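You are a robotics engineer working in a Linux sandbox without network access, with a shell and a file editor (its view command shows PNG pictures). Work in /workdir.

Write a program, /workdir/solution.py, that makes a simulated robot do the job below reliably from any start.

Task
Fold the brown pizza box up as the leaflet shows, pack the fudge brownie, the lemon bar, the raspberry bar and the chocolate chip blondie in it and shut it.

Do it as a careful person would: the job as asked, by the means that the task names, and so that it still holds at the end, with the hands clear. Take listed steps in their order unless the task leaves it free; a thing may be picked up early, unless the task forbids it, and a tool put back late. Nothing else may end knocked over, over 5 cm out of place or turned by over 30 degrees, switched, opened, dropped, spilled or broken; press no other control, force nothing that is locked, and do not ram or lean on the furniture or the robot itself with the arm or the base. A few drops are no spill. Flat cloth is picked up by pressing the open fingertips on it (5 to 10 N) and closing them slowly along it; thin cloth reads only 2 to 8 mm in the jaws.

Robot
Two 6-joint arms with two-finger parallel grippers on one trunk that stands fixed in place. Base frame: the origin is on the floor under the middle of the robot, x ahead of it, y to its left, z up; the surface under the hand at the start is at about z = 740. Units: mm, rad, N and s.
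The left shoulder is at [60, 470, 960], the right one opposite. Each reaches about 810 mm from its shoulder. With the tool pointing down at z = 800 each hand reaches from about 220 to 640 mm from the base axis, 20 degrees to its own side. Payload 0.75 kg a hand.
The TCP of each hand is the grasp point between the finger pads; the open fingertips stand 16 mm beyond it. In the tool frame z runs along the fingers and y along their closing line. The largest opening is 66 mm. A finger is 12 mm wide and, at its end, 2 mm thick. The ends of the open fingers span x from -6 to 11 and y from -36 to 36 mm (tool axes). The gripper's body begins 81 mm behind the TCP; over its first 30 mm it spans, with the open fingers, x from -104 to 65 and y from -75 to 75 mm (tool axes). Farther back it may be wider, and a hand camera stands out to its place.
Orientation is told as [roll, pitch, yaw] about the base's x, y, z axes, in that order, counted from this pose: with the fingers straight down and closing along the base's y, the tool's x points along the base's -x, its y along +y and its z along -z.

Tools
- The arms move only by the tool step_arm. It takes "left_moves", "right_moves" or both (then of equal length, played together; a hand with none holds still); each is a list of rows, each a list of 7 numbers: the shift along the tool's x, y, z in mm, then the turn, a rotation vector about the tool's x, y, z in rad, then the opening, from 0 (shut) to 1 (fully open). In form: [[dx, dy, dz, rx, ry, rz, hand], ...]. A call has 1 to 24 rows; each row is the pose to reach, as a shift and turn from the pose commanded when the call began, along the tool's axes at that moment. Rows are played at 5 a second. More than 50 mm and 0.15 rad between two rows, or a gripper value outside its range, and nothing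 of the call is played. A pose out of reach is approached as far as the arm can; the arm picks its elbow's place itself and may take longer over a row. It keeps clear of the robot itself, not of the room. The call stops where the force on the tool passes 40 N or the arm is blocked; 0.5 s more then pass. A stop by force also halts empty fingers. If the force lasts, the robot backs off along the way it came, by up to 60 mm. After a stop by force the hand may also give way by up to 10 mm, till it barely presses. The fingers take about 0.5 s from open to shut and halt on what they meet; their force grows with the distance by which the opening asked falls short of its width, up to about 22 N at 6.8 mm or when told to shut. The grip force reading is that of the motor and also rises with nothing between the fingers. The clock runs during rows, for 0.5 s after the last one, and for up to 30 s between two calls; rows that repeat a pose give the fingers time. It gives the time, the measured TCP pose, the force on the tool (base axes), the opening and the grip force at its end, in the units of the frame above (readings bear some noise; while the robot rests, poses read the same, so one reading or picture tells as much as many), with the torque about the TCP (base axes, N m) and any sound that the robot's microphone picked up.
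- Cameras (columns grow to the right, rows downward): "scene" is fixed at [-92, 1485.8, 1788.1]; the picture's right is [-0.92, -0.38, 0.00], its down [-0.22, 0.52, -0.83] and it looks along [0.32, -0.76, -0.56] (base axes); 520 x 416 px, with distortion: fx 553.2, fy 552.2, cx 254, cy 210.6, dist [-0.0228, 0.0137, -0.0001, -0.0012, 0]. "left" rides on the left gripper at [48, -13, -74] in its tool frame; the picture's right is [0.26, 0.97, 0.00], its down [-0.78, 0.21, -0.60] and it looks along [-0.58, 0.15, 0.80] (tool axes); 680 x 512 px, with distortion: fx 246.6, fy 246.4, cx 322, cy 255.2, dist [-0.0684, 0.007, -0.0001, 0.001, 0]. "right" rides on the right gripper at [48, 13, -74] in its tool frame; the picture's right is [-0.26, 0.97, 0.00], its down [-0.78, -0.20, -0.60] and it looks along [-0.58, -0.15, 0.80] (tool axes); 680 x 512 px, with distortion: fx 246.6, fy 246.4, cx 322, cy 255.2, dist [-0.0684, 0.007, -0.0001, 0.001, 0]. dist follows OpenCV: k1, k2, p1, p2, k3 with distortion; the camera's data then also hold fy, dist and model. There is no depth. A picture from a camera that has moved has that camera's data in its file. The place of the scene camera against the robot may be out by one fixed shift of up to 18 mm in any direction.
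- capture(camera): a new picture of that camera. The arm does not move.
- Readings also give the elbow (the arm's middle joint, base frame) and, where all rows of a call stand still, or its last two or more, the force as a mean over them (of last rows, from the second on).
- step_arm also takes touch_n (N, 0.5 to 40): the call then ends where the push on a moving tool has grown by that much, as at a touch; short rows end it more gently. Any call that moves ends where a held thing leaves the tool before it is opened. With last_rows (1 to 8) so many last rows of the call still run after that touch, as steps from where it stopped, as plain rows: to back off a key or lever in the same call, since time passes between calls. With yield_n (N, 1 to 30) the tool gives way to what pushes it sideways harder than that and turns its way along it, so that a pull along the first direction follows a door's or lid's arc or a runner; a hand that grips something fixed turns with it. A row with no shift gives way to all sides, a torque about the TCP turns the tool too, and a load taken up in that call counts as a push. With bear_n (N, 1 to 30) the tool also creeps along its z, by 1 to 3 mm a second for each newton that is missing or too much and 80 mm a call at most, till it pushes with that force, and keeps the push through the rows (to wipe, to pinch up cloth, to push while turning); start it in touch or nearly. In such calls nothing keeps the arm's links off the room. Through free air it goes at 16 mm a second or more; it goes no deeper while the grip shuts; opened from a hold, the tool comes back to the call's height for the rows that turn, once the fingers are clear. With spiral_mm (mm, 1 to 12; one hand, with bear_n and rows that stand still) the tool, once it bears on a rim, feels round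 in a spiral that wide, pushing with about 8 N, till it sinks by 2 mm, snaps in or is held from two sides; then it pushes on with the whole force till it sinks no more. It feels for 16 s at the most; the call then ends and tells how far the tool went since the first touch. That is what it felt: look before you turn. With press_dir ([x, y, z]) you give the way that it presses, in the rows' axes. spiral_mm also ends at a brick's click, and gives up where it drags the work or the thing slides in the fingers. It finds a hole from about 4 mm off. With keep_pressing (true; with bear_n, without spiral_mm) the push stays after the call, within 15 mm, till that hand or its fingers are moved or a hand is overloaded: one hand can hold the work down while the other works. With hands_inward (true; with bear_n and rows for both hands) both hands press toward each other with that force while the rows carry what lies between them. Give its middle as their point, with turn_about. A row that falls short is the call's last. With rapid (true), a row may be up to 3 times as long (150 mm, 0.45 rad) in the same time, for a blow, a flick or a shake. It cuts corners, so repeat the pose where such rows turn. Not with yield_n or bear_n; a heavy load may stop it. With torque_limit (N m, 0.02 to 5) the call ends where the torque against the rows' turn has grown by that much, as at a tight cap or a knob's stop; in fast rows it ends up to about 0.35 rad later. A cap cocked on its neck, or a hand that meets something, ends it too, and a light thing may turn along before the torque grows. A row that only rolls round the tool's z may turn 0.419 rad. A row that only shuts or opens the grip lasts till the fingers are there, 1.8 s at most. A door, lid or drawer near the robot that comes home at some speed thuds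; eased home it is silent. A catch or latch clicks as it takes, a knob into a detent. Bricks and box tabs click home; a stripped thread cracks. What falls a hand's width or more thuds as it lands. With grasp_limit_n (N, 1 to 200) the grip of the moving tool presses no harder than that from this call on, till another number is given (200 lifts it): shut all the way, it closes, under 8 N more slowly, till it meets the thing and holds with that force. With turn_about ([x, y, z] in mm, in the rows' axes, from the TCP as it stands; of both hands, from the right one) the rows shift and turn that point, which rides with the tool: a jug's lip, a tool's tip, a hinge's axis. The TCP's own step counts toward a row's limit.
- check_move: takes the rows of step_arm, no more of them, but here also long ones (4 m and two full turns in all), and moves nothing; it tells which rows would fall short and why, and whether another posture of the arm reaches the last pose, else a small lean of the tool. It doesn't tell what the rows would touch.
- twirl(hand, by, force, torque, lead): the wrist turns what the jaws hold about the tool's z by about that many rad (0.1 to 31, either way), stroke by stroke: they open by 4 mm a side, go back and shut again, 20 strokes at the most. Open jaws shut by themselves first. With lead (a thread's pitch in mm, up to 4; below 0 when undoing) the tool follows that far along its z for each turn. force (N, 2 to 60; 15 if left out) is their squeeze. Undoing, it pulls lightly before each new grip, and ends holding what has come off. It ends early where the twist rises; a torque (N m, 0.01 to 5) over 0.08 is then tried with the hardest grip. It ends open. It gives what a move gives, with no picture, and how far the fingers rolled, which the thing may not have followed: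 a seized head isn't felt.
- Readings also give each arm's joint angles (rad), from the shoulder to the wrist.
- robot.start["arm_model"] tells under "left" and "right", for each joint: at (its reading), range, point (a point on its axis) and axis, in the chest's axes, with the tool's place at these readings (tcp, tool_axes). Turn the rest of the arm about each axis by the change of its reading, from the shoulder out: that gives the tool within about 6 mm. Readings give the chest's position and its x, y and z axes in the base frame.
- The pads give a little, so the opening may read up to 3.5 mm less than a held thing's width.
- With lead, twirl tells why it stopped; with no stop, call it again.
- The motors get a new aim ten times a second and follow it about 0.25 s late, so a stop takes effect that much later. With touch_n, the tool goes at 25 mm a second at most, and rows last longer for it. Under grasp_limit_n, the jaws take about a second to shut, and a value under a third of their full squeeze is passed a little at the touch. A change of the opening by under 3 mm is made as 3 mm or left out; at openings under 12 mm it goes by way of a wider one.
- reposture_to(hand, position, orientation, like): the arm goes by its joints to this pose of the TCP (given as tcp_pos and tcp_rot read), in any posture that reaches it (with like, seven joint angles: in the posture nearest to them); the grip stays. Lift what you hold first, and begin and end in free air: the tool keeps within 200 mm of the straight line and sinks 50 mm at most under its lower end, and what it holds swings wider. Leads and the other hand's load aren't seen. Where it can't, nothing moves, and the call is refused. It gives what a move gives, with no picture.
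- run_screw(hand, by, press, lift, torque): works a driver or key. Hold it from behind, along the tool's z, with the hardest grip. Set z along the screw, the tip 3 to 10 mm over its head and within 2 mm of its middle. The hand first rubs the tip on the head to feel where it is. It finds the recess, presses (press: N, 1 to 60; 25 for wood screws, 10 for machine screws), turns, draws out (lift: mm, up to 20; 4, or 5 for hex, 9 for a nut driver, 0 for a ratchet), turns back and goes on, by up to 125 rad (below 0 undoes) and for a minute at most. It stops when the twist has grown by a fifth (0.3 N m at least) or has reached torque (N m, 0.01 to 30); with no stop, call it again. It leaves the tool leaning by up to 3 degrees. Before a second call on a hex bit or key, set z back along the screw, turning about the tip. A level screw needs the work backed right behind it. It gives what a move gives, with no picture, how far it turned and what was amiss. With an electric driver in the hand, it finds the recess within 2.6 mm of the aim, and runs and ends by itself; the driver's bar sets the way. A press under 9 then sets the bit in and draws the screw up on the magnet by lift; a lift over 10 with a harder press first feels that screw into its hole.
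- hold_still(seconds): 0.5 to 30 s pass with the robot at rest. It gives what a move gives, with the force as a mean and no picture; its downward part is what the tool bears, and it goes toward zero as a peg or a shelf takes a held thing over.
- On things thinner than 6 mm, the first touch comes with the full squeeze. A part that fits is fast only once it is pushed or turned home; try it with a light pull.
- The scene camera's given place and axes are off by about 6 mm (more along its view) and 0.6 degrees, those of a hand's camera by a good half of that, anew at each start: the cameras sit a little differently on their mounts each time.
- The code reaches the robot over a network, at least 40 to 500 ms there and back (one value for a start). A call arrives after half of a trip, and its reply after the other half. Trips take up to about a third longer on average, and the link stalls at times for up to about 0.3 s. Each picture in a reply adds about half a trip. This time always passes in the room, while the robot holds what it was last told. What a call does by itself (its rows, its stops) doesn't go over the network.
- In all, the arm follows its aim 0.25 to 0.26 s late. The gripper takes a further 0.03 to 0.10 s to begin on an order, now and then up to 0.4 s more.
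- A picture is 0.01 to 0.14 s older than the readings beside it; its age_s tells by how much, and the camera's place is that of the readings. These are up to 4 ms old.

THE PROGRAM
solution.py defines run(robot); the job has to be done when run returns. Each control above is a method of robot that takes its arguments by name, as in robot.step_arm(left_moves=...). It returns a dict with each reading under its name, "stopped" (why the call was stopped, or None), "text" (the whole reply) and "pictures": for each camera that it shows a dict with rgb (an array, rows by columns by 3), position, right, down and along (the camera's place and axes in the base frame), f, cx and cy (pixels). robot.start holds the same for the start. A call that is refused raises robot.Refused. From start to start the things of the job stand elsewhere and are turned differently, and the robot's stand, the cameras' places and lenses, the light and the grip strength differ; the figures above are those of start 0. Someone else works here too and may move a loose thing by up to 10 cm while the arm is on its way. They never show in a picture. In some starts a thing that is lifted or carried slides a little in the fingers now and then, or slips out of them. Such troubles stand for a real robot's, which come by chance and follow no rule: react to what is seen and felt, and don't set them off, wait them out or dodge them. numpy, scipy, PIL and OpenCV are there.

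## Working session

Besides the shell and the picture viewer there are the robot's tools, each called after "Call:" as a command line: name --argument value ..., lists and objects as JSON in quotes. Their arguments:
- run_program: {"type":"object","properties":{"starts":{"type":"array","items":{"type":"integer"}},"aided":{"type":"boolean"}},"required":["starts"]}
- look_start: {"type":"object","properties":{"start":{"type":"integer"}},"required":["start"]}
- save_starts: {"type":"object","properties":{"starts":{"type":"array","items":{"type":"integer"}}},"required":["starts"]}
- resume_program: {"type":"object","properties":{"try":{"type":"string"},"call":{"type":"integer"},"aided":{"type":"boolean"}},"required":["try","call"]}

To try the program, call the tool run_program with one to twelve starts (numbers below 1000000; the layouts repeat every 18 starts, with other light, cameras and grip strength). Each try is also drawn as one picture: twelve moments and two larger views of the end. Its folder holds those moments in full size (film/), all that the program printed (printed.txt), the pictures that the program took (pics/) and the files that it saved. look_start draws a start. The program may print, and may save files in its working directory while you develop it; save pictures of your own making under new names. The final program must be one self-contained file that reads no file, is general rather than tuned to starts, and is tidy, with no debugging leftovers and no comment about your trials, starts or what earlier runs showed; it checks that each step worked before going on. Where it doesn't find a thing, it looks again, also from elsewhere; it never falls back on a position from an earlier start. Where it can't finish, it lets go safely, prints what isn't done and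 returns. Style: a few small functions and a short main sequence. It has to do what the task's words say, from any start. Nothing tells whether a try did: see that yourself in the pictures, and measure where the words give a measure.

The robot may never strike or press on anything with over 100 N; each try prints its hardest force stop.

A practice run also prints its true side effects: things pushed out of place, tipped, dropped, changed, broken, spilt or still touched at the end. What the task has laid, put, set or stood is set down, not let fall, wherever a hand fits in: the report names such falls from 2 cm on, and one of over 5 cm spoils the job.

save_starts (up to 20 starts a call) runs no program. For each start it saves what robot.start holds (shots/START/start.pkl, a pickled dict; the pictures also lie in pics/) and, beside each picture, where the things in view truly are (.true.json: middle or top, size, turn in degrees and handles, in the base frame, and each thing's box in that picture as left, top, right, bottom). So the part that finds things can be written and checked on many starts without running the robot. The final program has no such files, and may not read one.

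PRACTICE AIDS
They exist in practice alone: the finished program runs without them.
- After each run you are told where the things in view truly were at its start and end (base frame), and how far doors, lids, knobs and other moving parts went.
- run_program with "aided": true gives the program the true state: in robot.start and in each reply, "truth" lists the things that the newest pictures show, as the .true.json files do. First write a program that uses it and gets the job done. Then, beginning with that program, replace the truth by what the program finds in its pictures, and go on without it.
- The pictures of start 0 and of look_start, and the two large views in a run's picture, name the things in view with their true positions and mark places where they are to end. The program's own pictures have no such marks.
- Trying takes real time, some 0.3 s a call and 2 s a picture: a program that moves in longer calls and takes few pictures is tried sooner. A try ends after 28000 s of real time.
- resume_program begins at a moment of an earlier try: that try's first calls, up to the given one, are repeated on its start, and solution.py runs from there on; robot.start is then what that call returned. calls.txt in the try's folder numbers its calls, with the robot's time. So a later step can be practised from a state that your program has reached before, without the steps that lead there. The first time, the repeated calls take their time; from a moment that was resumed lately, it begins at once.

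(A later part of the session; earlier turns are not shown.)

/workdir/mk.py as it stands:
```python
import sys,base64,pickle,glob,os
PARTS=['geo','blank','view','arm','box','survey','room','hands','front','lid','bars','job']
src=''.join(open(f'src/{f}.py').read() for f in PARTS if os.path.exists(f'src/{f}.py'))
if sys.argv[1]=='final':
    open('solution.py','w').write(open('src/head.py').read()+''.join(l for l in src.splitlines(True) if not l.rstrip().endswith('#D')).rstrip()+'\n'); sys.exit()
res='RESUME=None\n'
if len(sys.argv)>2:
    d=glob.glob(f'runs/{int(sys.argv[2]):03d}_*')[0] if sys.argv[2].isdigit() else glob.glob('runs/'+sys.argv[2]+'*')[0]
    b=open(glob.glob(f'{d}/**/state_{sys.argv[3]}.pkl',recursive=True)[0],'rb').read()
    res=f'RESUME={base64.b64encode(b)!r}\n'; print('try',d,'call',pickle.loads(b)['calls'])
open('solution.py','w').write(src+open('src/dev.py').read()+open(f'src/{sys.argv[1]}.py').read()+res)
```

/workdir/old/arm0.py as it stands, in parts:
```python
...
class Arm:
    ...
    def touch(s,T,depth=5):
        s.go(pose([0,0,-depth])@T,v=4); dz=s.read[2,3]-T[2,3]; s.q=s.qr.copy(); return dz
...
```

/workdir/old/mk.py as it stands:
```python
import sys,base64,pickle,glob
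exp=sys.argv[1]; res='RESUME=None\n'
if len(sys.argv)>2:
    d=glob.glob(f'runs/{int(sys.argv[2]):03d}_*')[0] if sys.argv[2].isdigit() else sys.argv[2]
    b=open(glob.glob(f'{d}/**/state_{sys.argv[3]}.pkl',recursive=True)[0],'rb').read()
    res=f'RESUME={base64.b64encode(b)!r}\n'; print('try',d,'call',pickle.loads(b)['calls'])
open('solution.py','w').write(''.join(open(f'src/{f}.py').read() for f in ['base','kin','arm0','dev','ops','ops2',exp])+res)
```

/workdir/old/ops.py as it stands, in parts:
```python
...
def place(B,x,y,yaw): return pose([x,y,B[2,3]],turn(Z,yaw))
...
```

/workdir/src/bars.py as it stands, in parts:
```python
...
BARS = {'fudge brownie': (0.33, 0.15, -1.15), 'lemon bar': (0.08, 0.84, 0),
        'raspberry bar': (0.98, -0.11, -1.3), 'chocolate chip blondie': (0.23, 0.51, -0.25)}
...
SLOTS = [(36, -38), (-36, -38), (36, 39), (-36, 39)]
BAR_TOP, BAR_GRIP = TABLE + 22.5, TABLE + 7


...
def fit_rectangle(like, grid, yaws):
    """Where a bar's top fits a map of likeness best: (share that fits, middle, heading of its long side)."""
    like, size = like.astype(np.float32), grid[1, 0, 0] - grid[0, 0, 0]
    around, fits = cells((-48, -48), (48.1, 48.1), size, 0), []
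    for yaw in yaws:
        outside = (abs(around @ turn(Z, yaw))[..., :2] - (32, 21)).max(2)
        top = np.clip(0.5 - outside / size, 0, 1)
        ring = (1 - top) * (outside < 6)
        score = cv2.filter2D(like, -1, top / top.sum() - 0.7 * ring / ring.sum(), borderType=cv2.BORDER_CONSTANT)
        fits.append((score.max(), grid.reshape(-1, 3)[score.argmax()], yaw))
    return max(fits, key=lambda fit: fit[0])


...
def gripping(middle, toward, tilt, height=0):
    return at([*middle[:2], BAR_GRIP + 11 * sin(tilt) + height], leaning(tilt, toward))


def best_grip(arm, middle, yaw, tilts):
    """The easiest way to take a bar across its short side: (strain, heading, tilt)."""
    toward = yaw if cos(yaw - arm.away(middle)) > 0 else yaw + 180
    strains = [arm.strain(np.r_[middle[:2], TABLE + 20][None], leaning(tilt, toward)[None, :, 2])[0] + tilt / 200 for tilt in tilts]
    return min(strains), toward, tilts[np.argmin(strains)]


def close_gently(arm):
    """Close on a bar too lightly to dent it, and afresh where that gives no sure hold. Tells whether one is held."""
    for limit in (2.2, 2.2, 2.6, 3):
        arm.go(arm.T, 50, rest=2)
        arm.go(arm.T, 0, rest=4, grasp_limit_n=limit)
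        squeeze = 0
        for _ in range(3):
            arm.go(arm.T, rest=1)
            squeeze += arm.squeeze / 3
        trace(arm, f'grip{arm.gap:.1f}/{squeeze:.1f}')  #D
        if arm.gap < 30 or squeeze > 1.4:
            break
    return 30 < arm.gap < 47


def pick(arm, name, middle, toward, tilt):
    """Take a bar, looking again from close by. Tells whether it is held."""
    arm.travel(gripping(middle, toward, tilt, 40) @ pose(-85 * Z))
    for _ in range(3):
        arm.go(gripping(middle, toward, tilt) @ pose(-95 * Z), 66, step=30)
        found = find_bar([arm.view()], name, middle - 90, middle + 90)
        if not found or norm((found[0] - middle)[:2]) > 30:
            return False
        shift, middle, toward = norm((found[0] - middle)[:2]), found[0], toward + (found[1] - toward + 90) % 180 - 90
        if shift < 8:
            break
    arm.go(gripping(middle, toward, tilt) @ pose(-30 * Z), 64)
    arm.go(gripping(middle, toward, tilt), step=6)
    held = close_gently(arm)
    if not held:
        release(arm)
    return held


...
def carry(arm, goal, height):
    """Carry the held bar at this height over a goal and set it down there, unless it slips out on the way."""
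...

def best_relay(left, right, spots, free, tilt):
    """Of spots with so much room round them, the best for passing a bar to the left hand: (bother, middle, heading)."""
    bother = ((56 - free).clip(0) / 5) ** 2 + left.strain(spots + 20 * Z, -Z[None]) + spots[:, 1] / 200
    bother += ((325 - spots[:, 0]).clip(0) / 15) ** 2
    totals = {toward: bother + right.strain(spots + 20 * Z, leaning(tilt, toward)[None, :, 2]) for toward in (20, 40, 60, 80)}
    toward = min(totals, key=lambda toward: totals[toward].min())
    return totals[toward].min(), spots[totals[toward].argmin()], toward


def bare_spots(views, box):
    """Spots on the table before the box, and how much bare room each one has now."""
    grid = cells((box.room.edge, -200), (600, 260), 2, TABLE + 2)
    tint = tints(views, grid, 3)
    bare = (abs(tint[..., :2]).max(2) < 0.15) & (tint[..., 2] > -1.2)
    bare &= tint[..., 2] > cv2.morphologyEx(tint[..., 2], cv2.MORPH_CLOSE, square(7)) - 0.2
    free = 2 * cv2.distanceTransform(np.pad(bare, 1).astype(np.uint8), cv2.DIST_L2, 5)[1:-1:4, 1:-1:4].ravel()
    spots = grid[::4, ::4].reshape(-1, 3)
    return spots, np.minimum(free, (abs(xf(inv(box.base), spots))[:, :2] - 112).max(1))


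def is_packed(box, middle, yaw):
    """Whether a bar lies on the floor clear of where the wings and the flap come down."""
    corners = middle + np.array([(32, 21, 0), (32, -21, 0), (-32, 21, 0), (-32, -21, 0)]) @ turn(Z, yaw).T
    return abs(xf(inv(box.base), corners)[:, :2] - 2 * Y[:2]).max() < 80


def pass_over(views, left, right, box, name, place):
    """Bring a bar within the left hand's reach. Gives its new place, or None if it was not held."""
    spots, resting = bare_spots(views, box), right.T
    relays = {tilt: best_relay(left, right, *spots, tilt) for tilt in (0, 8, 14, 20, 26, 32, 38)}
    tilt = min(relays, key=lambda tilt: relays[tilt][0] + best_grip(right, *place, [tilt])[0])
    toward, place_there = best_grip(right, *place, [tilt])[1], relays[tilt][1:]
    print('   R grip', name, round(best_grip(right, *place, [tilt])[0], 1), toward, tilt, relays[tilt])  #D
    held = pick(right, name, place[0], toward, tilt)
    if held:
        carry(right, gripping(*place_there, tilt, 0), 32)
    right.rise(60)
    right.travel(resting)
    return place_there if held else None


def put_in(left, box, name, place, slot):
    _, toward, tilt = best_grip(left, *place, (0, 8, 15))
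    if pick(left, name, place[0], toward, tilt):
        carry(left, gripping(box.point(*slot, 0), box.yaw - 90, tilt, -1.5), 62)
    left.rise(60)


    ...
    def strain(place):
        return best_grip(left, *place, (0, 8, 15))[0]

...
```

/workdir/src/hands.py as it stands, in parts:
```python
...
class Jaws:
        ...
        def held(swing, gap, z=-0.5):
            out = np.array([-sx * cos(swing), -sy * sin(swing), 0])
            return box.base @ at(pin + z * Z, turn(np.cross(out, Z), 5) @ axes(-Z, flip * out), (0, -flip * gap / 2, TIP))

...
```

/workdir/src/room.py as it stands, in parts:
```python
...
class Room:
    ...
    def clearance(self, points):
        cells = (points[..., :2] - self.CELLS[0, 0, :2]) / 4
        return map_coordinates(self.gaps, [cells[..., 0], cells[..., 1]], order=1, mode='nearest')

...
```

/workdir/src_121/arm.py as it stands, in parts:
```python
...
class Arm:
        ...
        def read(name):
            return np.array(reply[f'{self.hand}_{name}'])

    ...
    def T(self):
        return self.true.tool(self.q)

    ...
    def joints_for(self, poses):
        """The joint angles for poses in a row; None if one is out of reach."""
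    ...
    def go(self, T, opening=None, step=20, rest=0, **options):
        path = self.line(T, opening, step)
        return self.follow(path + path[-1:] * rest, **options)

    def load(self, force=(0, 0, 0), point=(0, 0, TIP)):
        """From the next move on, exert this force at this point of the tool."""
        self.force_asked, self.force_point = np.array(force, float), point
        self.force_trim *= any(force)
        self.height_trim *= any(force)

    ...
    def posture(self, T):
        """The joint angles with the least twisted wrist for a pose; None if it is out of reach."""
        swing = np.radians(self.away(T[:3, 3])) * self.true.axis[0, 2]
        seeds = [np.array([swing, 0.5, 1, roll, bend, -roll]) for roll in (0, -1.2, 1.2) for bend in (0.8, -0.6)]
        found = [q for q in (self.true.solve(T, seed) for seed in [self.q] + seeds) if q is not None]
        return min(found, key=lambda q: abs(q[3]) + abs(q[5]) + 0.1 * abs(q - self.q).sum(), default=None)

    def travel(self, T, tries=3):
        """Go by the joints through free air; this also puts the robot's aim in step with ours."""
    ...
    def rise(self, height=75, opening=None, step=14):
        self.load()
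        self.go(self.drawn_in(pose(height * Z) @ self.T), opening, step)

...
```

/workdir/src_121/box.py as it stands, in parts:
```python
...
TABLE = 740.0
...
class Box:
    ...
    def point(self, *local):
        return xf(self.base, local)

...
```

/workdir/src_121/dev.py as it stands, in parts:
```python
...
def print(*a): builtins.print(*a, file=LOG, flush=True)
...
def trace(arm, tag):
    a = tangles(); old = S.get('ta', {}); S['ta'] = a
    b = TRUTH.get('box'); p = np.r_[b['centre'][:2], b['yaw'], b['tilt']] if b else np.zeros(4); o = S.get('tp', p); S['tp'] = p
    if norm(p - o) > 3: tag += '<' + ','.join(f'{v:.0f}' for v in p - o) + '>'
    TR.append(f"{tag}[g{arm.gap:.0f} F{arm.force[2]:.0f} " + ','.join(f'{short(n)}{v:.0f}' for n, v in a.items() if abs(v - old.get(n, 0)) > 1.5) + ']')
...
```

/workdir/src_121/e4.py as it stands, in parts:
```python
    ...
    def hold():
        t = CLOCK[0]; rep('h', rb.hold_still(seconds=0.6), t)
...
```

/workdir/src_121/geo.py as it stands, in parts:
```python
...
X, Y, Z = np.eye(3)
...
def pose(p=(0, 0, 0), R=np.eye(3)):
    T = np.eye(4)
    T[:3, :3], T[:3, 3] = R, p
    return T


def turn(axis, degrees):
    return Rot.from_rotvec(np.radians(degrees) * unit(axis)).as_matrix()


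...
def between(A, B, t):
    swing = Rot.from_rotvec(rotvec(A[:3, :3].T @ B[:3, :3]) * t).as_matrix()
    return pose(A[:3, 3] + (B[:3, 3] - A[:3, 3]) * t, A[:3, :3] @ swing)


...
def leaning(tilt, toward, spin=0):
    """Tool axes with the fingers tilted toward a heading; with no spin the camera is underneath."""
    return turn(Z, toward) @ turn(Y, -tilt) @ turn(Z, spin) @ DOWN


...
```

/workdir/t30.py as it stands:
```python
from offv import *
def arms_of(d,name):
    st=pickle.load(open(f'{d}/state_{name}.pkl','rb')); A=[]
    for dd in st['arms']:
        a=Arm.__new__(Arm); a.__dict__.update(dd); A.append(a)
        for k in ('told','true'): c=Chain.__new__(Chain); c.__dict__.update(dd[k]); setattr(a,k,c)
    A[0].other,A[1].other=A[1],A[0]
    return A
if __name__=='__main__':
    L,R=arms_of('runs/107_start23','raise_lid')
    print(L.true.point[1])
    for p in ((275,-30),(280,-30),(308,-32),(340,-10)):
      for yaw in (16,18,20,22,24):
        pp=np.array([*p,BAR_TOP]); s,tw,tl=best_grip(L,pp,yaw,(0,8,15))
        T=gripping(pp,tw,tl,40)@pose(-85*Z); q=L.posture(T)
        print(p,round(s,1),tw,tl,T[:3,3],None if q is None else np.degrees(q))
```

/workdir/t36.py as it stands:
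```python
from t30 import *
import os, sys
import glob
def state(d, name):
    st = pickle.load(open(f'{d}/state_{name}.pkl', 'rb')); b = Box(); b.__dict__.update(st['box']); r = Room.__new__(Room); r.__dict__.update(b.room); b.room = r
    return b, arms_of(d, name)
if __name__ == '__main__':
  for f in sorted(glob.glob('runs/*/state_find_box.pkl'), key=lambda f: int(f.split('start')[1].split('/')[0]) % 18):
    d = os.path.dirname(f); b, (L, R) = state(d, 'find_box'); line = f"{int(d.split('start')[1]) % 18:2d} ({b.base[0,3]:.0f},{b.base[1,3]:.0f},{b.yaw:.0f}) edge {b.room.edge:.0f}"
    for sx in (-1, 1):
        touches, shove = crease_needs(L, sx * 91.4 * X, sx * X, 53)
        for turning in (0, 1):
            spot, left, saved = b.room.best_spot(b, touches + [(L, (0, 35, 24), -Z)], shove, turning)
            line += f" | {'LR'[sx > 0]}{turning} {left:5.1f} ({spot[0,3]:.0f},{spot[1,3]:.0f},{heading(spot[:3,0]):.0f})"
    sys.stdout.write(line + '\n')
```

Call:
run_program --starts '[23,30,19,33]' --aided true

```text
start 23: the program ran to its end; ended at 390 s after 315 calls; force stops 0; side effects: none; picture: runs/127_start23/film.png
truly, at the start (base frame, mm): brown pizza box middle [328.0, 285.0, 741.0], turned 12.0 degrees; fudge brownie middle [584.0, -174.0, 754.0], turned 98.0 degrees; brown pizza box inside top [327.0, 286.0, 743.0], turned 12.0 degrees; lemon bar middle [578.0, -99.0, 754.0], turned 96.0 degrees; raspberry bar middle [475.0, -184.0, 754.0], turned 94.0 degrees; chocolate chip blondie middle [468.0, -109.0, 754.0], turned 92.0 degrees; brown pizza box front wall middle [354.0, 164.0, 741.0], turned to -0.0 degrees (shut 90.0, open 0.0); brown pizza box wall top middle [360.0, 135.0, 741.0], turned to -0.0 degrees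 (shut 90.0, open 0.0); brown pizza box inner wall middle [366.0, 106.0, 741.0], turned to -0.0 degrees (shut 90.0, open 0.0); brown pizza box right front ear middle [469.0, 190.0, 741.0], turned to -0.0 degrees (shut 90.0, open 0.0); brown pizza box left front ear middle [238.0, 140.0, 741.0], turned to -0.0 degrees (shut 90.0, open 0.0); brown pizza box right side middle [443.0, 310.0, 741.0], turned to 0.0 degrees (shut 90.0, open 0.0); brown pizza box left side middle [212.0, 260.0, 741.0], turned to -0.0 degrees (shut 90.0, open 0.0); brown pizza box back wall middle [302.0, 405.0, 741.0], turned to -0.0 degrees (shut 90.0, open 0.0); brown pizza box right back ear middle [417.0, 429.0, 741.0], turned to 0.0 degrees (shut 90.0, open 0.0); brown pizza box left back ear middle [187.0, 380.0, 741.0], turned to 0.0 degrees (shut 90.0, open 0.0)
truly, at the end (base frame, mm): brown pizza box middle [328.0, 285.0, 741.0], turned 12.0 degrees; fudge brownie middle [584.0, -174.0, 754.0], turned 98.0 degrees; brown pizza box inside top [327.0, 286.0, 743.0], turned 12.0 degrees; lemon bar middle [580.0, -99.0, 754.0], turned 96.0 degrees; raspberry bar middle [475.0, -183.0, 754.0], turned 95.0 degrees; chocolate chip blondie middle [471.0, -108.0, 754.0], turned 92.0 degrees; small baking sheet middle [526.0, -141.0, 746.0], turned 95.0 degrees; bottle collar middle [450.0, -295.0, 752.0], turned -90.0 degrees; travel cap middle [535.0, -310.0, 761.0], turned -90.0 degrees; air vent middle [360.0, -295.0, 751.0], turned -90.0 degrees; brown pizza box inner wall middle [366.0, 106.0, 741.0], turned to -0.0 degrees (shut 90.0, open 0.0); brown pizza box wall top middle [360.0, 135.0, 741.0], turned to -0.0 degrees (shut 90.0, open 0.0); training bottle middle [435.0, -390.0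, 789.0], turned -90.0 degrees; bottle nipple middle [350.0, -380.0, 758.0], turned -90.0 degrees; brown pizza box front wall middle [354.0, 164.0, 741.0], turned to -0.0 degrees (shut 90.0, open 0.0); brown pizza box right front ear middle [469.0, 190.0, 741.0], turned to -0.0 degrees (shut 90.0, open 0.0)
truly, parts that move: brown pizza box front wall turns from 90 (shut) to 0 (open) degrees: -0 at the start, -0 to -0 on the way, -0 at the end; brown pizza box wall top turns from 90 (shut) to 0 (open) degrees: -0 at the start, -0 to -0 on the way, -0 at the end; brown pizza box inner wall turns from 90 (shut) to 0 (open) degrees: -0 at the start, -0 to -0 on the way, -0 at the end; brown pizza box right front ear turns from 90 (shut) to 0 (open) degrees: -0 at the start, -0 to -0 on the way, -0 at the end; brown pizza box left front ear turns from 90 (shut) to 0 (open) degrees: -0 at the start, -0 to -0 on the way, -0 at the end; brown pizza box right side turns from 90 (shut) to 0 (open) degrees: 0 at the start, 0 to 0 on the way, 0 at the end; brown pizza box left side turns from 90 (shut) to 0 (open) degrees: -0 at the start, -0 to -0 on the way, -0 at the end; brown pizza box back wall turns from 90 (shut) to 0 (open) degrees: -0 at the start, -0 to -0 on the way, -0 at the end

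start 30: the program ran to its end; ended at 487 s after 315 calls; force stops 0; side effects: bake berry bar broken; picture: runs/127_start30/film.png
truly, at the start (base frame, mm): brown pizza box middle [507.0, 284.0, 741.0], turned -3.0 degrees; fudge brownie middle [387.0, -63.0, 754.0], turned -112.0 degrees; brown pizza box inside top [507.0, 286.0, 743.0], turned -3.0 degrees; lemon bar middle [355.0, -132.0, 754.0], turned -114.0 degrees; raspberry bar middle [486.0, -110.0, 754.0], turned -116.0 degrees; chocolate chip blondie middle [455.0, -178.0, 754.0], turned -118.0 degrees; brown pizza box left side middle [389.0, 291.0, 741.0], turned to 0.0 degrees (shut 90.0, open 0.0); brown pizza box front wall middle [499.0, 161.0, 741.0], turned to -0.0 degrees (shut 90.0, open 0.0); brown pizza box left front ear middle [382.0, 168.0, 741.0], turned to -0.0 degrees (shut 90.0, open 0.0); brown pizza box back wall middle [514.0, 407.0, 741.0], turned to -0.0 degrees (shut 90.0, open 0.0); brown pizza box left back ear middle [396.0, 413.0, 741.0], turned to 0.0 degrees (shut 90.0, open 0.0); brown pizza box wall top middle [498.0, 131.0, 741.0], turned to -0.0 degrees (shut 90.0, open 0.0); brown pizza box right side middle [625.0, 277.0, 741.0], turned to 0.0 degrees (shut 90.0, open 0.0); brown pizza box inner wall middle [496.0, 102.0, 741.0], turned to -0.0 degrees (shut 90.0, open 0.0); brown pizza box right front ear middle [617.0, 155.0, 741.0], turned to -0.0 degrees (shut 90.0, open 0.0); brown pizza box right back ear middle [631.0, 399.0, 741.0], turned to 0.0 degrees (shut 90.0, open 0.0)
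truly, at the end (base frame, mm): brown pizza box middle [507.0, 284.0, 741.0], turned -3.0 degrees; fudge brownie middle [387.0, -64.0, 754.0], turned -112.0 degrees; brown pizza box inside top [507.0, 286.0, 743.0], turned -3.0 degrees; lemon bar middle [353.0, -132.0, 754.0], turned -114.0 degrees; raspberry bar middle [485.0, -111.0, 754.0], turned -116.0 degrees; chocolate chip blondie middle [454.0, -178.0, 754.0], turned -118.0 degrees; small baking sheet middle [421.0, -121.0, 746.0], turned -115.0 degrees; air vent middle [410.0, -295.0, 751.0], turned -90.0 degrees; bottle collar middle [500.0, -295.0, 752.0], turned -90.0 degrees; travel cap middle [585.0, -310.0, 761.0], turned -90.0 degrees; training bottle middle [485.0, -390.0, 789.0], turned -90.0 degrees; bottle nipple middle [400.0, -380.0, 758.0], turned -90.0 degrees; handle ring middle [325.0, -350.0, 757.0], turned -90.0 degrees; name band middle [585.0, -405.0, 749.0], turned -90.0 degrees; brown pizza box inner wall middle [496.0, 102.0, 741.0], turned to -0.0 degrees (shut 90.0, open 0.0); brown pizza box left lid wing middle [413.0, 535.0, 741.0], turned to 0.0 degrees (shut 90.0, open 0.0)
truly, parts that move: brown pizza box left side turns from 90 (shut) to 0 (open) degrees: 0 at the start, 0 to 0 on the way, 0 at the end; brown pizza box front wall turns from 90 (shut) to 0 (open) degrees: -0 at the start, -0 to -0 on the way, -0 at the end; brown pizza box left front ear turns from 90 (shut) to 0 (open) degrees: -0 at the start, -0 to -0 on the way, -0 at the end; brown pizza box back wall turns from 90 (shut) to 0 (open) degrees: -0 at the start, -0 to -0 on the way, -0 at the end; brown pizza box left back ear turns from 90 (shut) to 0 (open) degrees: 0 at the start, 0 to 0 on the way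, 0 at the end; brown pizza box wall top turns from 90 (shut) to 0 (open) degrees: -0 at the start, -0 to -0 on the way, -0 at the end; brown pizza box right side turns from 90 (shut) to 0 (open) degrees: 0 at the start, 0 to 0 on the way, 0 at the end; brown pizza box inner wall turns from 90 (shut) to 0 (open) degrees: -0 at the start, -0 to -0 on the way, -0 at the end

start 19: the program ran to its end; ended at 424 s after 323 calls; force stops 0; side effects: bake berry bar broken; picture: runs/127_start19/film.png
truly, at the start (base frame, mm): brown pizza box middle [425.0, 275.0, 741.0], turned -5.0 degrees; fudge brownie middle [373.0, -20.0, 754.0], turned -100.0 degrees; brown pizza box inside top [425.0, 277.0, 743.0], turned -5.0 degrees; lemon bar middle [356.0, -93.0, 754.0], turned -102.0 degrees; raspberry bar middle [480.0, -46.0, 754.0], turned -104.0 degrees; chocolate chip blondie middle [463.0, -119.0, 754.0], turned -106.0 degrees; brown pizza box left side middle [307.0, 287.0, 741.0], turned to 0.0 degrees (shut 90.0, open 0.0); brown pizza box left front ear middle [296.0, 165.0, 741.0], turned to -0.0 degrees (shut 90.0, open 0.0); brown pizza box front wall middle [413.0, 153.0, 741.0], turned to -0.0 degrees (shut 90.0, open 0.0); brown pizza box wall top middle [410.0, 123.0, 741.0], turned to -0.0 degrees (shut 90.0, open 0.0); brown pizza box inner wall middle [408.0, 94.0, 741.0], turned to -0.0 degrees (shut 90.0, open 0.0); brown pizza box left back ear middle [319.0, 409.0, 741.0], turned to 0.0 degrees (shut 90.0, open 0.0); brown pizza box back wall middle [437.0, 398.0, 741.0], turned to -0.0 degrees (shut 90.0, open 0.0); brown pizza box right side middle [543.0, 264.0, 741.0], turned to 0.0 degrees (shut 90.0, open 0.0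); brown pizza box right front ear middle [531.0, 142.0, 741.0], turned to -0.0 degrees (shut 90.0, open 0.0); small baking sheet middle [418.0, -69.0, 746.0], turned -103.0 degrees
truly, at the end (base frame, mm): brown pizza box middle [425.0, 275.0, 741.0], turned -5.0 degrees; fudge brownie middle [375.0, -18.0, 754.0], turned -99.0 degrees; brown pizza box inside top [425.0, 277.0, 743.0], turned -5.0 degrees; lemon bar middle [357.0, -91.0, 754.0], turned -102.0 degrees; raspberry bar middle [468.0, -56.0, 752.0], turned -99.0 degrees; chocolate chip blondie middle [469.0, -113.0, 754.0], turned -105.0 degrees; small baking sheet middle [421.0, -65.0, 746.0], turned -102.0 degrees; bottle collar middle [450.0, -295.0, 752.0], turned -90.0 degrees; travel cap middle [535.0, -310.0, 761.0], turned -90.0 degrees; air vent middle [360.0, -295.0, 751.0], turned -90.0 degrees; brown pizza box inner wall middle [408.0, 94.0, 741.0], turned to -0.0 degrees (shut 90.0, open 0.0); brown pizza box wall top middle [410.0, 123.0, 741.0], turned to -0.0 degrees (shut 90.0, open 0.0); training bottle middle [435.0, -390.0, 789.0], turned -90.0 degrees; brown pizza box right front ear middle [531.0, 142.0, 741.0], turned to -0.0 degrees (shut 90.0, open 0.0); brown pizza box front wall middle [413.0, 153.0, 741.0], turned to -0.0 degrees (shut 90.0, open 0.0); bottle nipple middle [350.0, -380.0, 758.0], turned -90.0 degrees
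truly, parts that move: brown pizza box left side turns from 90 (shut) to 0 (open) degrees: 0 at the start, 0 to 0 on the way, 0 at the end; brown pizza box left front ear turns from 90 (shut) to 0 (open) degrees: -0 at the start, -0 to -0 on the way, -0 at the end; brown pizza box front wall turns from 90 (shut) to 0 (open) degrees: -0 at the start, -0 to -0 on the way, -0 at the end; brown pizza box wall top turns from 90 (shut) to 0 (open) degrees: -0 at the start, -0 to -0 on the way, -0 at the end; brown pizza box inner wall turns from 90 (shut) to 0 (open) degrees: -0 at the start, -0 to -0 on the way, -0 at the end; brown pizza box left back ear turns from 90 (shut) to 0 (open) degrees: 0 at the start, 0 to 0 on the way, 0 at the end; brown pizza box back wall turns from 90 (shut) to 0 (open) degrees: -0 at the start, -0 to -0 on the way, -0 at the end; brown pizza box right side turns from 90 (shut) to 0 (open) degrees: 0 at the start, 0 to 0 on the way, 0 at the end

start 33: the program ran to its end; ended at 427 s after 315 calls; force stops 0; side effects: none; picture: runs/127_start33/film.png
truly, at the start (base frame, mm): brown pizza box middle [384.0, 136.0, 741.0], turned 34.0 degrees; fudge brownie middle [433.0, -166.0, 754.0], turned 179.0 degrees; brown pizza box inside top [383.0, 138.0, 743.0], turned 34.0 degrees; lemon bar middle [358.0, -162.0, 754.0], turned 177.0 degrees; raspberry bar middle [426.0, -276.0, 754.0], turned 175.0 degrees; chocolate chip blondie middle [351.0, -271.0, 754.0], turned 173.0 degrees; brown pizza box left side middle [286.0, 70.0, 741.0], turned to 0.0 degrees (shut 90.0, open 0.0); brown pizza box back wall middle [315.0, 238.0, 741.0], turned to -0.0 degrees (shut 90.0, open 0.0); brown pizza box left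 back ear middle [218.0, 171.0, 741.0], turned to 0.0 degrees (shut 90.0, open 0.0); brown pizza box front wall middle [453.0, 34.0, 741.0], turned to -0.0 degrees (shut 90.0, open 0.0); brown pizza box left front ear middle [355.0, -31.0, 741.0], turned to -0.0 degrees (shut 90.0, open 0.0); brown pizza box right side middle [482.0, 203.0, 741.0], turned to 0.0 degrees (shut 90.0, open 0.0); brown pizza box wall top middle [470.0, 10.0, 741.0], turned to -0.0 degrees (shut 90.0, open 0.0); small baking sheet middle [392.0, -219.0, 746.0], turned 176.0 degrees; brown pizza box inner wall middle [487.0, -15.0, 741.0], turned to -0.0 degrees (shut 90.0, open 0.0); brown pizza box right back ear middle [413.0, 304.0, 741.0], turned to 0.0 degrees (shut 90.0, open 0.0)
truly, at the end (base frame, mm): brown pizza box middle [384.0, 136.0, 741.0], turned 34.0 degrees; fudge brownie middle [433.0, -167.0, 754.0], turned 179.0 degrees; brown pizza box inside top [383.0, 138.0, 743.0], turned 34.0 degrees; lemon bar middle [356.0, -163.0, 754.0], turned 177.0 degrees; raspberry bar middle [427.0, -276.0, 754.0], turned 175.0 degrees; chocolate chip blondie middle [351.0, -272.0, 754.0], turned 173.0 degrees; small baking sheet middle [392.0, -219.0, 746.0], turned 176.0 degrees; air vent middle [360.0, -445.0, 751.0], turned -90.0 degrees; bottle collar middle [450.0, -445.0, 752.0], turned -90.0 degrees; handle ring middle [275.0, -500.0, 757.0], turned -90.0 degrees; brown pizza box left front ear middle [355.0, -31.0, 741.0], turned to -0.0 degrees (shut 90.0, open 0.0); bottle nipple middle [350.0, -530.0, 758.0], turned -90.0 degrees; travel cap middle [535.0, -460.0, 761.0], turned -90.0 degrees; training bottle middle [435.0, -540.0, 789.0], turned -90.0 degrees; baby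 shoe middle [316.0, 580.0, 761.0], turned -96.0 degrees; brown pizza box inner wall middle [487.0, -15.0, 741.0], turned to -0.0 degrees (shut 90.0, open 0.0)
truly, parts that move: brown pizza box left side turns from 90 (shut) to 0 (open) degrees: 0 at the start, 0 to 0 on the way, 0 at the end; brown pizza box back wall turns from 90 (shut) to 0 (open) degrees: -0 at the start, -0 to -0 on the way, -0 at the end; brown pizza box left back ear turns from 90 (shut) to 0 (open) degrees: 0 at the start, 0 to 0 on the way, 0 at the end; brown pizza box front wall turns from 90 (shut) to 0 (open) degrees: -0 at the start, -0 to -0 on the way, -0 at the end; brown pizza box left front ear turns from 90 (shut) to 0 (open) degrees: -0 at the start, -0 to -0 on the way, -0 at the end; brown pizza box right side turns from 90 (shut) to 0 (open) degrees: 0 at the start, 0 to 0 on the way, 0 at the end; brown pizza box wall top turns from 90 (shut) to 0 (open) degrees: -0 at the start, -0 to -0 on the way, -0 at the end; brown pizza box inner wall turns from 90 (shut) to 0 (open) degrees: -0 at the start, -0 to -0 on the way, -0 at the end
```

```bash
cd /workdir; for s in 23 30 19 33; do echo == $s; cut -c1-200 runs/127_start$s/log.txt | tail -n +3; done
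```

```text
== 23
raspberry bar
     43.2/0.0 > 39.6/2.5 up786 39.6/2.6 | 46.8/0.0 > 40.0/1.8 up790 40.0/1.7 |
     43.2/0.1 > 39.6/1.4 up787 39.6/1.8 | 46.8/0.1 > 40.4/2.3 up788 40.4/1.5 |
     43.2/0.2 > 40.8/0.4 up786 40.8/1.5 | 46.8/0.1 > 40.4/2.2 up788 40.0/1.8 |
     43.2/0.1 > 40.8/0.9 up786 40.4/1.0 | 46.4/0.1 > 40.0/1.5 up789 40.0/1.4 |
     43.2/0.5 > 40.4/1.5 up786 40.4/0.7 | 46.4/0.0 > 40.0/1.5 up789 40.0/1.5 |
     43.2/0.0 > 39.6/2.2 up786 39.6/2.0 | 46.8/0.0 > 40.0/1.3 up788 40.0/1.4 |
     43.2/0.1 > 40.0/3.0 up787 40.0/2.3 | 46.8/0.1 > 40.4/1.1 up789 40.4/1.4 |
     43.2/0.1 > 40.8/0.4 up787 40.8/0.7 | 46.8/0.4 > 41.2/1.0 up788 40.8/1.2 |
lemon bar
     43.2/0.1 > 41.2/3.8 up783 41.2/2.9 | 46.4/0.1 > 41.2/3.2 up789 41.2/3.6 |
chocolate chip blondie
     43.2/0.5 > 40.8/5.1 up786 40.8/5.0 | 46.8/0.7 > 40.8/4.1 up788 40.8/3.6 |
== 30
raspberry bar
     43.0/0.1 > 39.9/2.5 up785 39.9/2.4 | 46.9/0.0 > 40.5/0.7 up785 40.4/1.2 |
     43.5/0.1 > 40.2/1.8 up787 40.2/1.8 | 46.2/0.3 > 40.0/2.4 up788 40.0/1.9 |
     43.0/0.1 > 36.3/2.3 up786 36.4/2.5 | 46.6/0.0 > 37.2/1.3 up786 37.2/1.6 |
     43.2/0.0 > 37.0/2.4 up783 36.9/2.4 | 46.9/0.0 > 37.5/1.2 up788 37.5/0.8 |
     43.4/0.1 > 36.4/2.9 up784 36.4/3.1 | 46.5/0.1 > 37.4/1.9 up788 37.2/1.7 |
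     43.2/0.5 > 37.6/0.9 up786 37.6/0.6 | 46.6/0.1 > 37.4/1.8 up788 37.2/1.3 |
     43.2/0.1 > 35.9/2.5 up786 36.0/3.5 | 46.9/0.1 > 37.5/1.2 up788 37.4/0.6 |
     43.4/0.0 > 36.9/1.3 up788 36.9/1.4 | 46.9/0.0 > 37.4/1.0 up786 37.4/1.7 |
lemon bar
     43.4/0.0 > 41.4/2.7 up787 41.4/2.3 | 46.5/0.0 > 41.4/2.8 up786 41.4/2.7 |
chocolate chip blondie
     43.4/0.1 > 41.2/4.5 up786 41.2/4.0 | 46.4/0.0 > 41.4/2.1 up786 41.2/2.8 |
== 19
raspberry bar
     43.0/0.1 > 40.5/1.3 up785 40.5/1.0 | 46.5/0.0 > 41.0/0.9 up784 41.0/1.0 |
     43.0/0.1 > 40.0/2.7 up783 40.0/2.0 | 47.0/0.0 > 37.0/2.4 up791 37.2/2.3 |
     43.2/0.2 > 36.0/2.3 up789 36.2/2.5 | 46.2/0.0 > 37.0/1.4 up784 37.0/1.2 |
     43.0/0.1 > 36.0/2.0 up783 36.0/2.7 | 46.2/0.0 > 37.0/1.2 up785 36.8/1.2 |
     44.0/0.2 44.0/0.0 44.0/0.0 44.0/0.1 44.0/0.0 > 37.5/1.1 up785 37.5/1.3 | 46.5/0.0 > 37.0/1.3 up784 37.0/1.0 |
     43.0/0.1 > 36.8/1.3 up788 36.8/1.5 | 46.8/0.4 > 36.0/2.3 up784 36.0/2.3 |
     43.0/0.0 > 36.8/1.5 up790 36.8/1.4 | 46.8/0.0 > 37.2/0.6 up783 37.2/1.3 |
     43.0/0.0 > 35.8/3.1 up784 35.8/2.5 | 46.8/0.0 > 37.5/1.0
   ! 259 ['stopped in row 3 (right hand): the held thing left the tool; ']
     up754 12.0/0.1 |
lemon bar
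     43.2/0.1 > 41.5/2.5 up787 41.5/2.7 | 46.5/0.3 > 41.2/3.0 up785 41.5/2.3 |
chocolate chip blondie
     43.5/0.3 > 41.8/2.3 up786 41.5/2.6 | 46.5/0.1 > 40.8/3.6 up787 40.8/3.6 |
== 33
raspberry bar
     43.1/0.0 > 39.8/1.9 up788 39.8/2.4 | 46.8/0.6 > 41.2/0.5 up788 41.2/0.9 |
     43.1/0.3 > 40.6/0.9 up788 40.6/1.3 | 46.5/0.0 > 40.3/2.4 up787 40.0/1.9 |
     43.1/0.0 > 39.8/2.0 up786 39.8/2.4 | 46.8/0.0 > 41.2/0.7 up787 41.2/0.9 |
     43.4/0.3 > 40.6/1.1 up788 40.6/1.6 | 46.5/0.1 > 40.3/1.9 up786 40.3/2.2 |
     43.1/0.1 > 40.6/1.6 up788 40.6/1.1 | 46.5/0.4 > 41.2/1.1 up786 40.9/1.1 |
     43.1/0.0 > 39.8/2.5 up788 39.8/2.4 | 46.8/0.2 > 40.3/1.2 up787 40.3/1.6 |
     43.4/0.1 > 40.9/1.7 up786 40.6/1.5 | 46.8/0.1 > 40.3/1.9 up787 40.3/1.5 |
     43.4/0.0 > 40.0/2.6 up787 39.8/2.7 | 46.8/0.0 > 37.5/10.6 up786 37.5/3.0 |
lemon bar
     43.7/0.1 > 41.2/3.8 up788 41.2/3.1 | 46.2/0.0 > 41.2/3.7 up788 41.2/3.8 |
chocolate chip blondie
     43.4/0.0 > 40.9/5.4 up787 40.9/4.6 | 46.8/0.1 > 40.9/3.9 up786 40.9/4.2 |
```

```bash
cd /workdir && python - <<'EOF'
import re
s = open('src/bars.py').read()
a = s.index('def close_gently'); b = s.index('def pick(')
s = s[:a] + '''def close_gently(arm):
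    """Close on a bar without denting it. Tells whether it is held.

    Under a force limit the jaws close in steps of 3 mm, and they jerk after a step that ends in a mere touch.
    So they start from just one step short of a light hold.
    """
    asked = start = BAR[1] + 1.35
    for wide in range(49, 55):
        arm.go(arm.T, wide, rest=1)
        arm.go(arm.T, asked, rest=1)
        TR.append(f'{arm.gap:.1f}')  #D
        if abs(arm.gap - start) < 0.42:
            break
        asked = np.clip(asked + (start - arm.gap) / 2, start - 0.5, start + 0.5)
    arm.go(arm.T, 0, rest=4, grasp_limit_n=1)
    trace(arm, f'grip{arm.gap:.1f}/{arm.squeeze:.1f}')  #D
    return 30 < arm.gap < start + 1


''' + s[b:]
s = s.replace("BAR_TOP, BAR_GRIP = TABLE + 22.5, TABLE + 7\n", "BAR, BAR_TOP, BAR_GRIP = np.array([64, 42]), TABLE + 22.5, TABLE + 8\n")
s = s.replace("[..., :2] - (32, 21)).max(2)", "[..., :2] - BAR / 2).max(2)")
s = s.replace("""    corners = middle + np.array([(32, 21, 0), (32, -21, 0), (-32, 21, 0), (-32, -21, 0)]) @ turn(Z, yaw).T
""", """    corners = middle + BAR / 2 * [(1, 1), (1, -1), (-1, 1), (-1, -1)] @ turn(Z, yaw).T[:2]
""")
open('src/bars.py', 'w').write(s)
EOF
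grep -n "gripping(" src/bars.py; ls shots | tr '\n' ' '; ls shots/0 shots/0/pics; cat > t38.py <<'EOF'
from t36 import *
import builtins
P = builtins.print
seen = set()
for f in sorted(glob.glob('runs/1[02]*/state_find_box.pkl'), key=lambda f: int(f.split('start')[1].split('/')[0]) % 18):
    d = os.path.dirname(f); k = int(d.split('start')[1]) % 18
    if k in seen: continue
    seen.add(k)
    b, (L, R) = state(d, 'find_box'); T = pickle.load(open(f, 'rb'))['TRUTH']; line = f'{k:2d}'
    for name in BARS:
        if name not in T: line += ' | ?'; continue
        m = np.r_[T[name]['centre'][:2], BAR_TOP]; yaw = T[name]['yaw'] + 90; line += f' | {m[0]:.0f},{m[1]:.0f},{yaw % 180:.0f}'
        for arm, tilts in ((L, (0, 8, 15)), (L, (20, 26, 32, 38)), (R, (0, 8, 14, 20, 26, 32, 38))):
            s, toward, tilt = best_grip(arm, m, yaw, tilts)
            ok = s < 60 and all(arm.posture(p) is not None for p in (gripping(m, toward, tilt), gripping(m, toward, tilt, 40) @ pose(-85 * Z), gripping(m, toward, tilt, 62)))
            line += f" {min(s, 99):.0f}{'' if ok else 'x'}"
    P(line)
EOF
timeout 550 python t38.py
```

```text
65:def gripping(middle, toward, tilt, height=0):
97:    arm.travel(gripping(middle, toward, tilt, 40) @ pose(-85 * Z))
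99:        arm.go(gripping(middle, toward, tilt) @ pose(-95 * Z), 66, step=30)
106:    arm.go(gripping(middle, toward, tilt) @ pose(-30 * Z), 64)
107:    arm.go(gripping(middle, toward, tilt), step=6)
167:        carry(right, gripping(*place_there, tilt, 0), 32)
176:        carry(left, gripping(box.point(*slot, 0), box.yaw - 90, tilt, -1.5), 62)
0 1 10 11 12 13 14 15 16 17 2 3 4 5 6 7 8 9 shots/0:
pics
start.pkl

shots/0/pics:
000_left.json
000_left.png
000_left.true.json
000_right.json
000_right.png
000_right.true.json
000_scene.json
000_scene.png
000_scene.true.json
 0 | 595,-283,164 99x 99x 0 | 619,-213,162 99x 99x 0 | 491,-247,160 99x 99x 0 | 515,-177,158 99x 99x 0
 1 | 373,-20,170 0 0 0 | 356,-93,168 17x 0 0 | 480,-46,166 43x 0 0 | 463,-119,164 99x 48x 0
 2 | 529,-236,6 99x 99x 0 | 525,-161,4 99x 99x 0 | 419,-242,2 99x 99x 0 | 416,-167,0 99x 99x 0
 3 | 438,-100,34 99x 99x 0 | 477,-164,32 99x 99x 0 | 532,-43,30 99x 99x 0 | 571,-107,28 99x 99x 0
 4 | 498,-179,17 99x 99x 0 | 480,-106,15 99x 99x 0 | 391,-205,13 99x 99x 0 | 373,-132,11 99x 99x 0
 5 | 584,-174,8 99x 99x 0 | 578,-99,6 99x 99x 0 | 475,-184,4 99x 99x 0 | 468,-109,2 99x 99x 0
 6 | 680,-244,179 99x 99x 0 | 686,-169,177 99x 99x 10 | 570,-236,175 99x 99x 0 | 576,-161,173 99x 99x 0
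 7 | 457,-206,42 99x 99x 0 | 504,-264,40 99x 99x 0 | 543,-137,38 99x 99x 0 | 590,-195,36 99x 99x 0
 8 | 543,-275,23 99x 99x 0 | 517,-205,21 99x 99x 0 | 440,-314,19 99x 99x 0 | 414,-243,17 99x 99x 0
 9 | 429,-55,5 41x 14 0 | 432,-130,3 99x 99x 0 | 539,-51,1 99x 76x 0 | 542,-126,179 99x 99x 0
10 | 350,-124,171 62x 19x 0 | 335,-197,169 99x 99x 0 | 458,-146,167 99x 99x 0 | 442,-219,165 99x 99x 0
11 | 446,-160,12 99x 99x 0 | 458,-234,10 99x 99x 0 | 555,-143,8 99x 99x 0 | 567,-217,6 99x 99x 0
12 | 387,-63,158 2 0 0 | 355,-132,156 53x 3 0 | 486,-110,154 99x 27x 0 | 455,-178,152 99x 99x 0
13 | 519,22,105 8 0 42x | 446,6,103 0 0 0 | 543,-85,101 99x 56x 1 | 470,-101,99 99x 9 0
14 | 370,-104,84 29x 0 0 | 445,-115,82 99x 39x 0 | 387,5,80 0 0 0 | 461,-7,78 11 0 0
15 | 433,-166,89 99x 65x 0 | 358,-162,87 99x 9 0 | 426,-276,85 99x 99x 0 | 351,-271,83 99x 99x 0
16 | 376,-182,9 99x 99x 0 | 383,-257,7 99x 99x 0 | 485,-172,5 99x 99x 0 | 493,-246,3 99x 99x 0
17 | 462,-44,169 28x 0 0 | 444,-117,167 99x 40x 0 | 569,-70,165 99x 77x 4 | 551,-142,163 99x 99x 0
```

```bash
cd /workdir && python - <<'EOF'
s = open('src/bars.py').read()
a = s.index('def best_relay'); b = s.index('def bare_spots')
s = s[:a] + '''def best_relay(left, passer, spots, free, tilt):
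    """Of spots with so much room round them, the best for passing a bar to the left hand: (bother, middle, heading)."""
    bother = ((56 - free).clip(0) / 5) ** 2 + left.strain(spots + 20 * Z, -Z[None]) + spots[:, 1] / 200
    bother += ((325 - spots[:, 0]).clip(0) / 15) ** 2
    totals = {toward: bother + passer.strain(spots + 20 * Z, leaning(tilt, toward)[None, :, 2])
              for toward in ((-80, -60, -40) if passer is left else (20, 40, 60, 80))}
    toward = min(totals, key=lambda toward: totals[toward].min())
    return totals[toward].min(), spots[totals[toward].argmin()], toward


''' + s[b:]
a = s.index('def pass_over'); b = s.index('def put_in')
s = s[:a] + '''def pass_over(views, left, right, box, name, place):
    """Bring a bar within the left hand's easy reach. Gives its new place, or None if it was not held."""
    spots = bare_spots(views, box)
    plans = [(arm, best_grip(arm, *place, [tilt]), best_relay(left, arm, *spots, tilt))
             for arm in (right, left) for tilt in (0, 8, 14, 20, 26, 32, 38)]
    arm, (strain, toward, tilt), (bother, *there) = min(plans, key=lambda plan: plan[1][0] + plan[2][0] + (plan[0] is left))
    print('   pass', arm.hand, name, round(strain, 1), toward, tilt, round(bother, 1), there)  #D
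    resting, held = arm.T, pick(arm, name, place[0], toward, tilt)
    if held:
        carry(arm, gripping(*there, tilt, -1), 32)
    arm.rise(60)
    arm.travel(resting)
    return there if held else None


''' + s[b:]
s = s.replace("arm, (strain, toward, tilt), (bother, *there) =", "arm, (_, toward, tilt), (_, *there) =").replace("name, round(strain, 1), toward, tilt, round(bother, 1), there)", "name, toward, tilt, there)")
s = s.replace("box.yaw - 90, tilt, -1.5), 62)", "box.yaw - 90, tilt, -2.5), 62)")
open('src/bars.py', 'w').write(s)
EOF
sed -n 62,125p src/bars.py; cat dry.py | head -60; python mk.py e1 121_start21 raise_lid && timeout 500 python dry.py | tail -5; tail -30 log.txt | cut -c1-200
```

```text
    return views


def gripping(middle, toward, tilt, height=0):
    return at([*middle[:2], BAR_GRIP + 11 * sin(tilt) + height], leaning(tilt, toward))


def best_grip(arm, middle, yaw, tilts):
    """The easiest way to take a bar across its short side: (strain, heading, tilt)."""
    toward = yaw if cos(yaw - arm.away(middle)) > 0 else yaw + 180
    strains = [arm.strain(np.r_[middle[:2], TABLE + 20][None], leaning(tilt, toward)[None, :, 2])[0] + tilt / 200 for tilt in tilts]
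    return min(strains), toward, tilts[np.argmin(strains)]


def close_gently(arm):
    """Close on a bar without denting it. Tells whether it is held.

    Under a force limit the jaws close in steps of 3 mm, and they jerk after a step that ends in a mere touch.
    So they start from just one step short of a light hold.
    """
    asked = start = BAR[1] + 1.35
    for wide in range(49, 55):
        arm.go(arm.T, wide, rest=1)
        arm.go(arm.T, asked, rest=1)
        TR.append(f'{arm.gap:.1f}')  #D
        if abs(arm.gap - start) < 0.42:
            break
        asked = np.clip(asked + (start - arm.gap) / 2, start - 0.5, start + 0.5)
    arm.go(arm.T, 0, rest=4, grasp_limit_n=1)
    trace(arm, f'grip{arm.gap:.1f}/{arm.squeeze:.1f}')  #D
    return 30 < arm.gap < start + 1


def pick(arm, name, middle, toward, tilt):
    """Take a bar, looking again from close by. Tells whether it is held."""
    arm.travel(gripping(middle, toward, tilt, 40) @ pose(-85 * Z))
    for _ in range(3):
        arm.go(gripping(middle, toward, tilt) @ pose(-95 * Z), 66, step=30)
        found = find_bar([arm.view()], name, middle - 90, middle + 90)
        if not found or norm((found[0] - middle)[:2]) > 30:
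            return False
        shift, middle, toward = norm((found[0] - middle)[:2]), found[0], toward + (found[1] - toward + 90) % 180 - 90
        if shift < 8:
            break
    arm.go(gripping(middle, toward, tilt) @ pose(-30 * Z), 64)
    arm.go(gripping(middle, toward, tilt), step=6)
    held = close_gently(arm)
    if not held:
        release(arm)
    return held


def release(arm):
    arm.go(arm.T, min(max(arm.gap + 12, 52), 66), rest=4)
    arm.go(arm.T @ pose(-100 * Z), step=14, grasp_limit_n=200)


def carry(arm, goal, height):
    """Carry the held bar at this height over a goal and set it down there, unless it slips out on the way."""
    if not arm.joints_for([pose(height * Z) @ between(arm.T, goal, t) for t in np.linspace(0, 1, 9)] + [goal]):
        release(arm)
        raise Trouble(f'the {arm.hand} hand cannot carry the bar that far')
    for T, step in ((pose(height * Z) @ arm.T, 10), (pose(height * Z) @ goal, 18), (pose(6 * Z) @ goal, 10), (goal, 3)):
        stopped = arm.go(T, step=step)['stopped']
"""python dry.py : runs the built solution.py (with RESUME) against a kinematic mock; prints reach/wrist margins."""
import sys,numpy as np
G={'__name__':'sol'}; exec(open('solution.py').read(),G); globals().update({k:G[k] for k in ('pose','Rot','DOWN','inv','xf','Z','norm')})
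class Mock:
    Refused=type('Refused',(Exception,),{}); start={}; t=0; worst={}
    def reply(s,text=''):
        r=dict(stopped=None,text=text,time_s=s.t)
        for a in (G['L'],G['R']):
            T=a.told.tool(a.q); h=a.hand
            r.update({h+'_tcp_pos':T[:3,3],h+'_tcp_rot':Rot.from_matrix(T[:3,:3]@DOWN).as_euler('xyz'),h+'_joint angles':np.insert(a.q,2,0),h+'_contact_force':-a.force_asked,h+'_moment':np.zeros(3),h+'_finger_gap':a.opening or 41,h+'_grasp_force':2})
            if s.last.get(h) is None or norm(s.last[h]-a.q)>1e-4:
                s.last[h]=a.q.copy()
                if '-v' in sys.argv: print(f'  {h[0]} tip',xf(inv(G['box'].base)@a.T,(0,0,16)).round(),'wrist',xf(a.T,(0,0,-200)).round(),'q',np.degrees(a.q).round())
        return r
    last={}
    def step_arm(s,**k):
        rows=k.get('left_moves') or k.get('right_moves'); s.t+=len(rows)*0.2+0.7
        assert len(rows)<=24
        return s.reply('click' if 'click' in sys.argv and len(rows)==24 else '')
    def reposture_to(s,**k): s.t+=3; return s.reply()
    def hold_still(s,seconds): s.t+=seconds; return s.reply()
    def capture(s,camera): return {}
G['Arm'].view=lambda s:None
G['likeliest']=lambda v,b,st:(90,66,105)
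G['Box'].locate=lambda s,*a:True
G['compare']=lambda *a:None
G['trace']=lambda *a:None
G['mark']=lambda n:print('mark',n,Mock.t)
G['run'](Mock())
try runs/121_start21 call 1072Traceback (most recent call last):
  File "/workdir/dry.py", line 29, in <module>
    G['run'](Mock())
    ~~~~~~~~^^^^^^^^
  File "<string>", line 1798, in run
  File "<string>", line 1807, in main
  File "<string>", line 1717, in attempt
  File "<string>", line 1690, in find_box
  File "<string>", line 676, in survey
KeyError: 'pictures'
```

```bash
cd /workdir && cat > t39.py <<'EOF'
from t36 import *
import builtins
P = builtins.print
for d, name, m, yaw in (('121_start31', 'fudge', (519, 22), 105), ('121_start26', 'ras', (440, -314), 19), ('121_start19', 'lem', (356, -93), 168), ('121_start21', 'x', (571, -107), 28)):
    b, (L, R) = state('runs/' + d, 'find_box'); place = np.r_[m, BAR_TOP], yaw
    sp = b.room.CELLS[::2, ::2].reshape(-1, 3); spots = sp, np.minimum(b.room.clearance(sp), sp[:, 0] - b.room.edge) - 6
    t = time.time()
    plans = [(arm, best_grip(arm, *place, [tilt]), best_relay(L, arm, *spots, tilt)) for arm in (R, L) for tilt in (0, 8, 14, 20, 26, 32, 38)]
    arm, g, r = min(plans, key=lambda plan: plan[1][0] + plan[2][0] + (plan[0] is L))
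    T = gripping(place[0], *g[1:]); goal = gripping(*r[1:], g[2]); arm.q = arm.posture(T)
    P(d, arm.hand, np.round(g, 1), r, arm.joints_for([pose(32 * Z) @ between(T, goal, t) for t in np.linspace(0, 1, 9)] + [goal]) is not None, time.time() - t)
    P(is_packed(b, b.point(36, 38, 22), b.yaw + 90), is_packed(b, b.point(36, 55, 22), b.yaw + 90))
EOF
timeout 500 python t39.py; python mk.py e1
```

```text
121_start31 left [  0.1 285.   26. ] (np.float64(-0.17555555555555555), array([324., -36., 740.]), -80) True 0.16936469078063965
True False
121_start26 right [ 0. 19.  0.] (np.float64(-0.16026845365409997), array([324., -36., 740.]), 20) True 0.16716384887695312
True False
121_start19 right [  0.2 348.   38. ] (np.float64(0.42), array([460.,  84., 740.]), 40) True 0.16360235214233398
True False
121_start21 right [ 0.1 28.  20. ] (np.float64(-0.01748706650817579), array([372.,  -4., 740.]), 20) True 0.16498827934265137
True False
```

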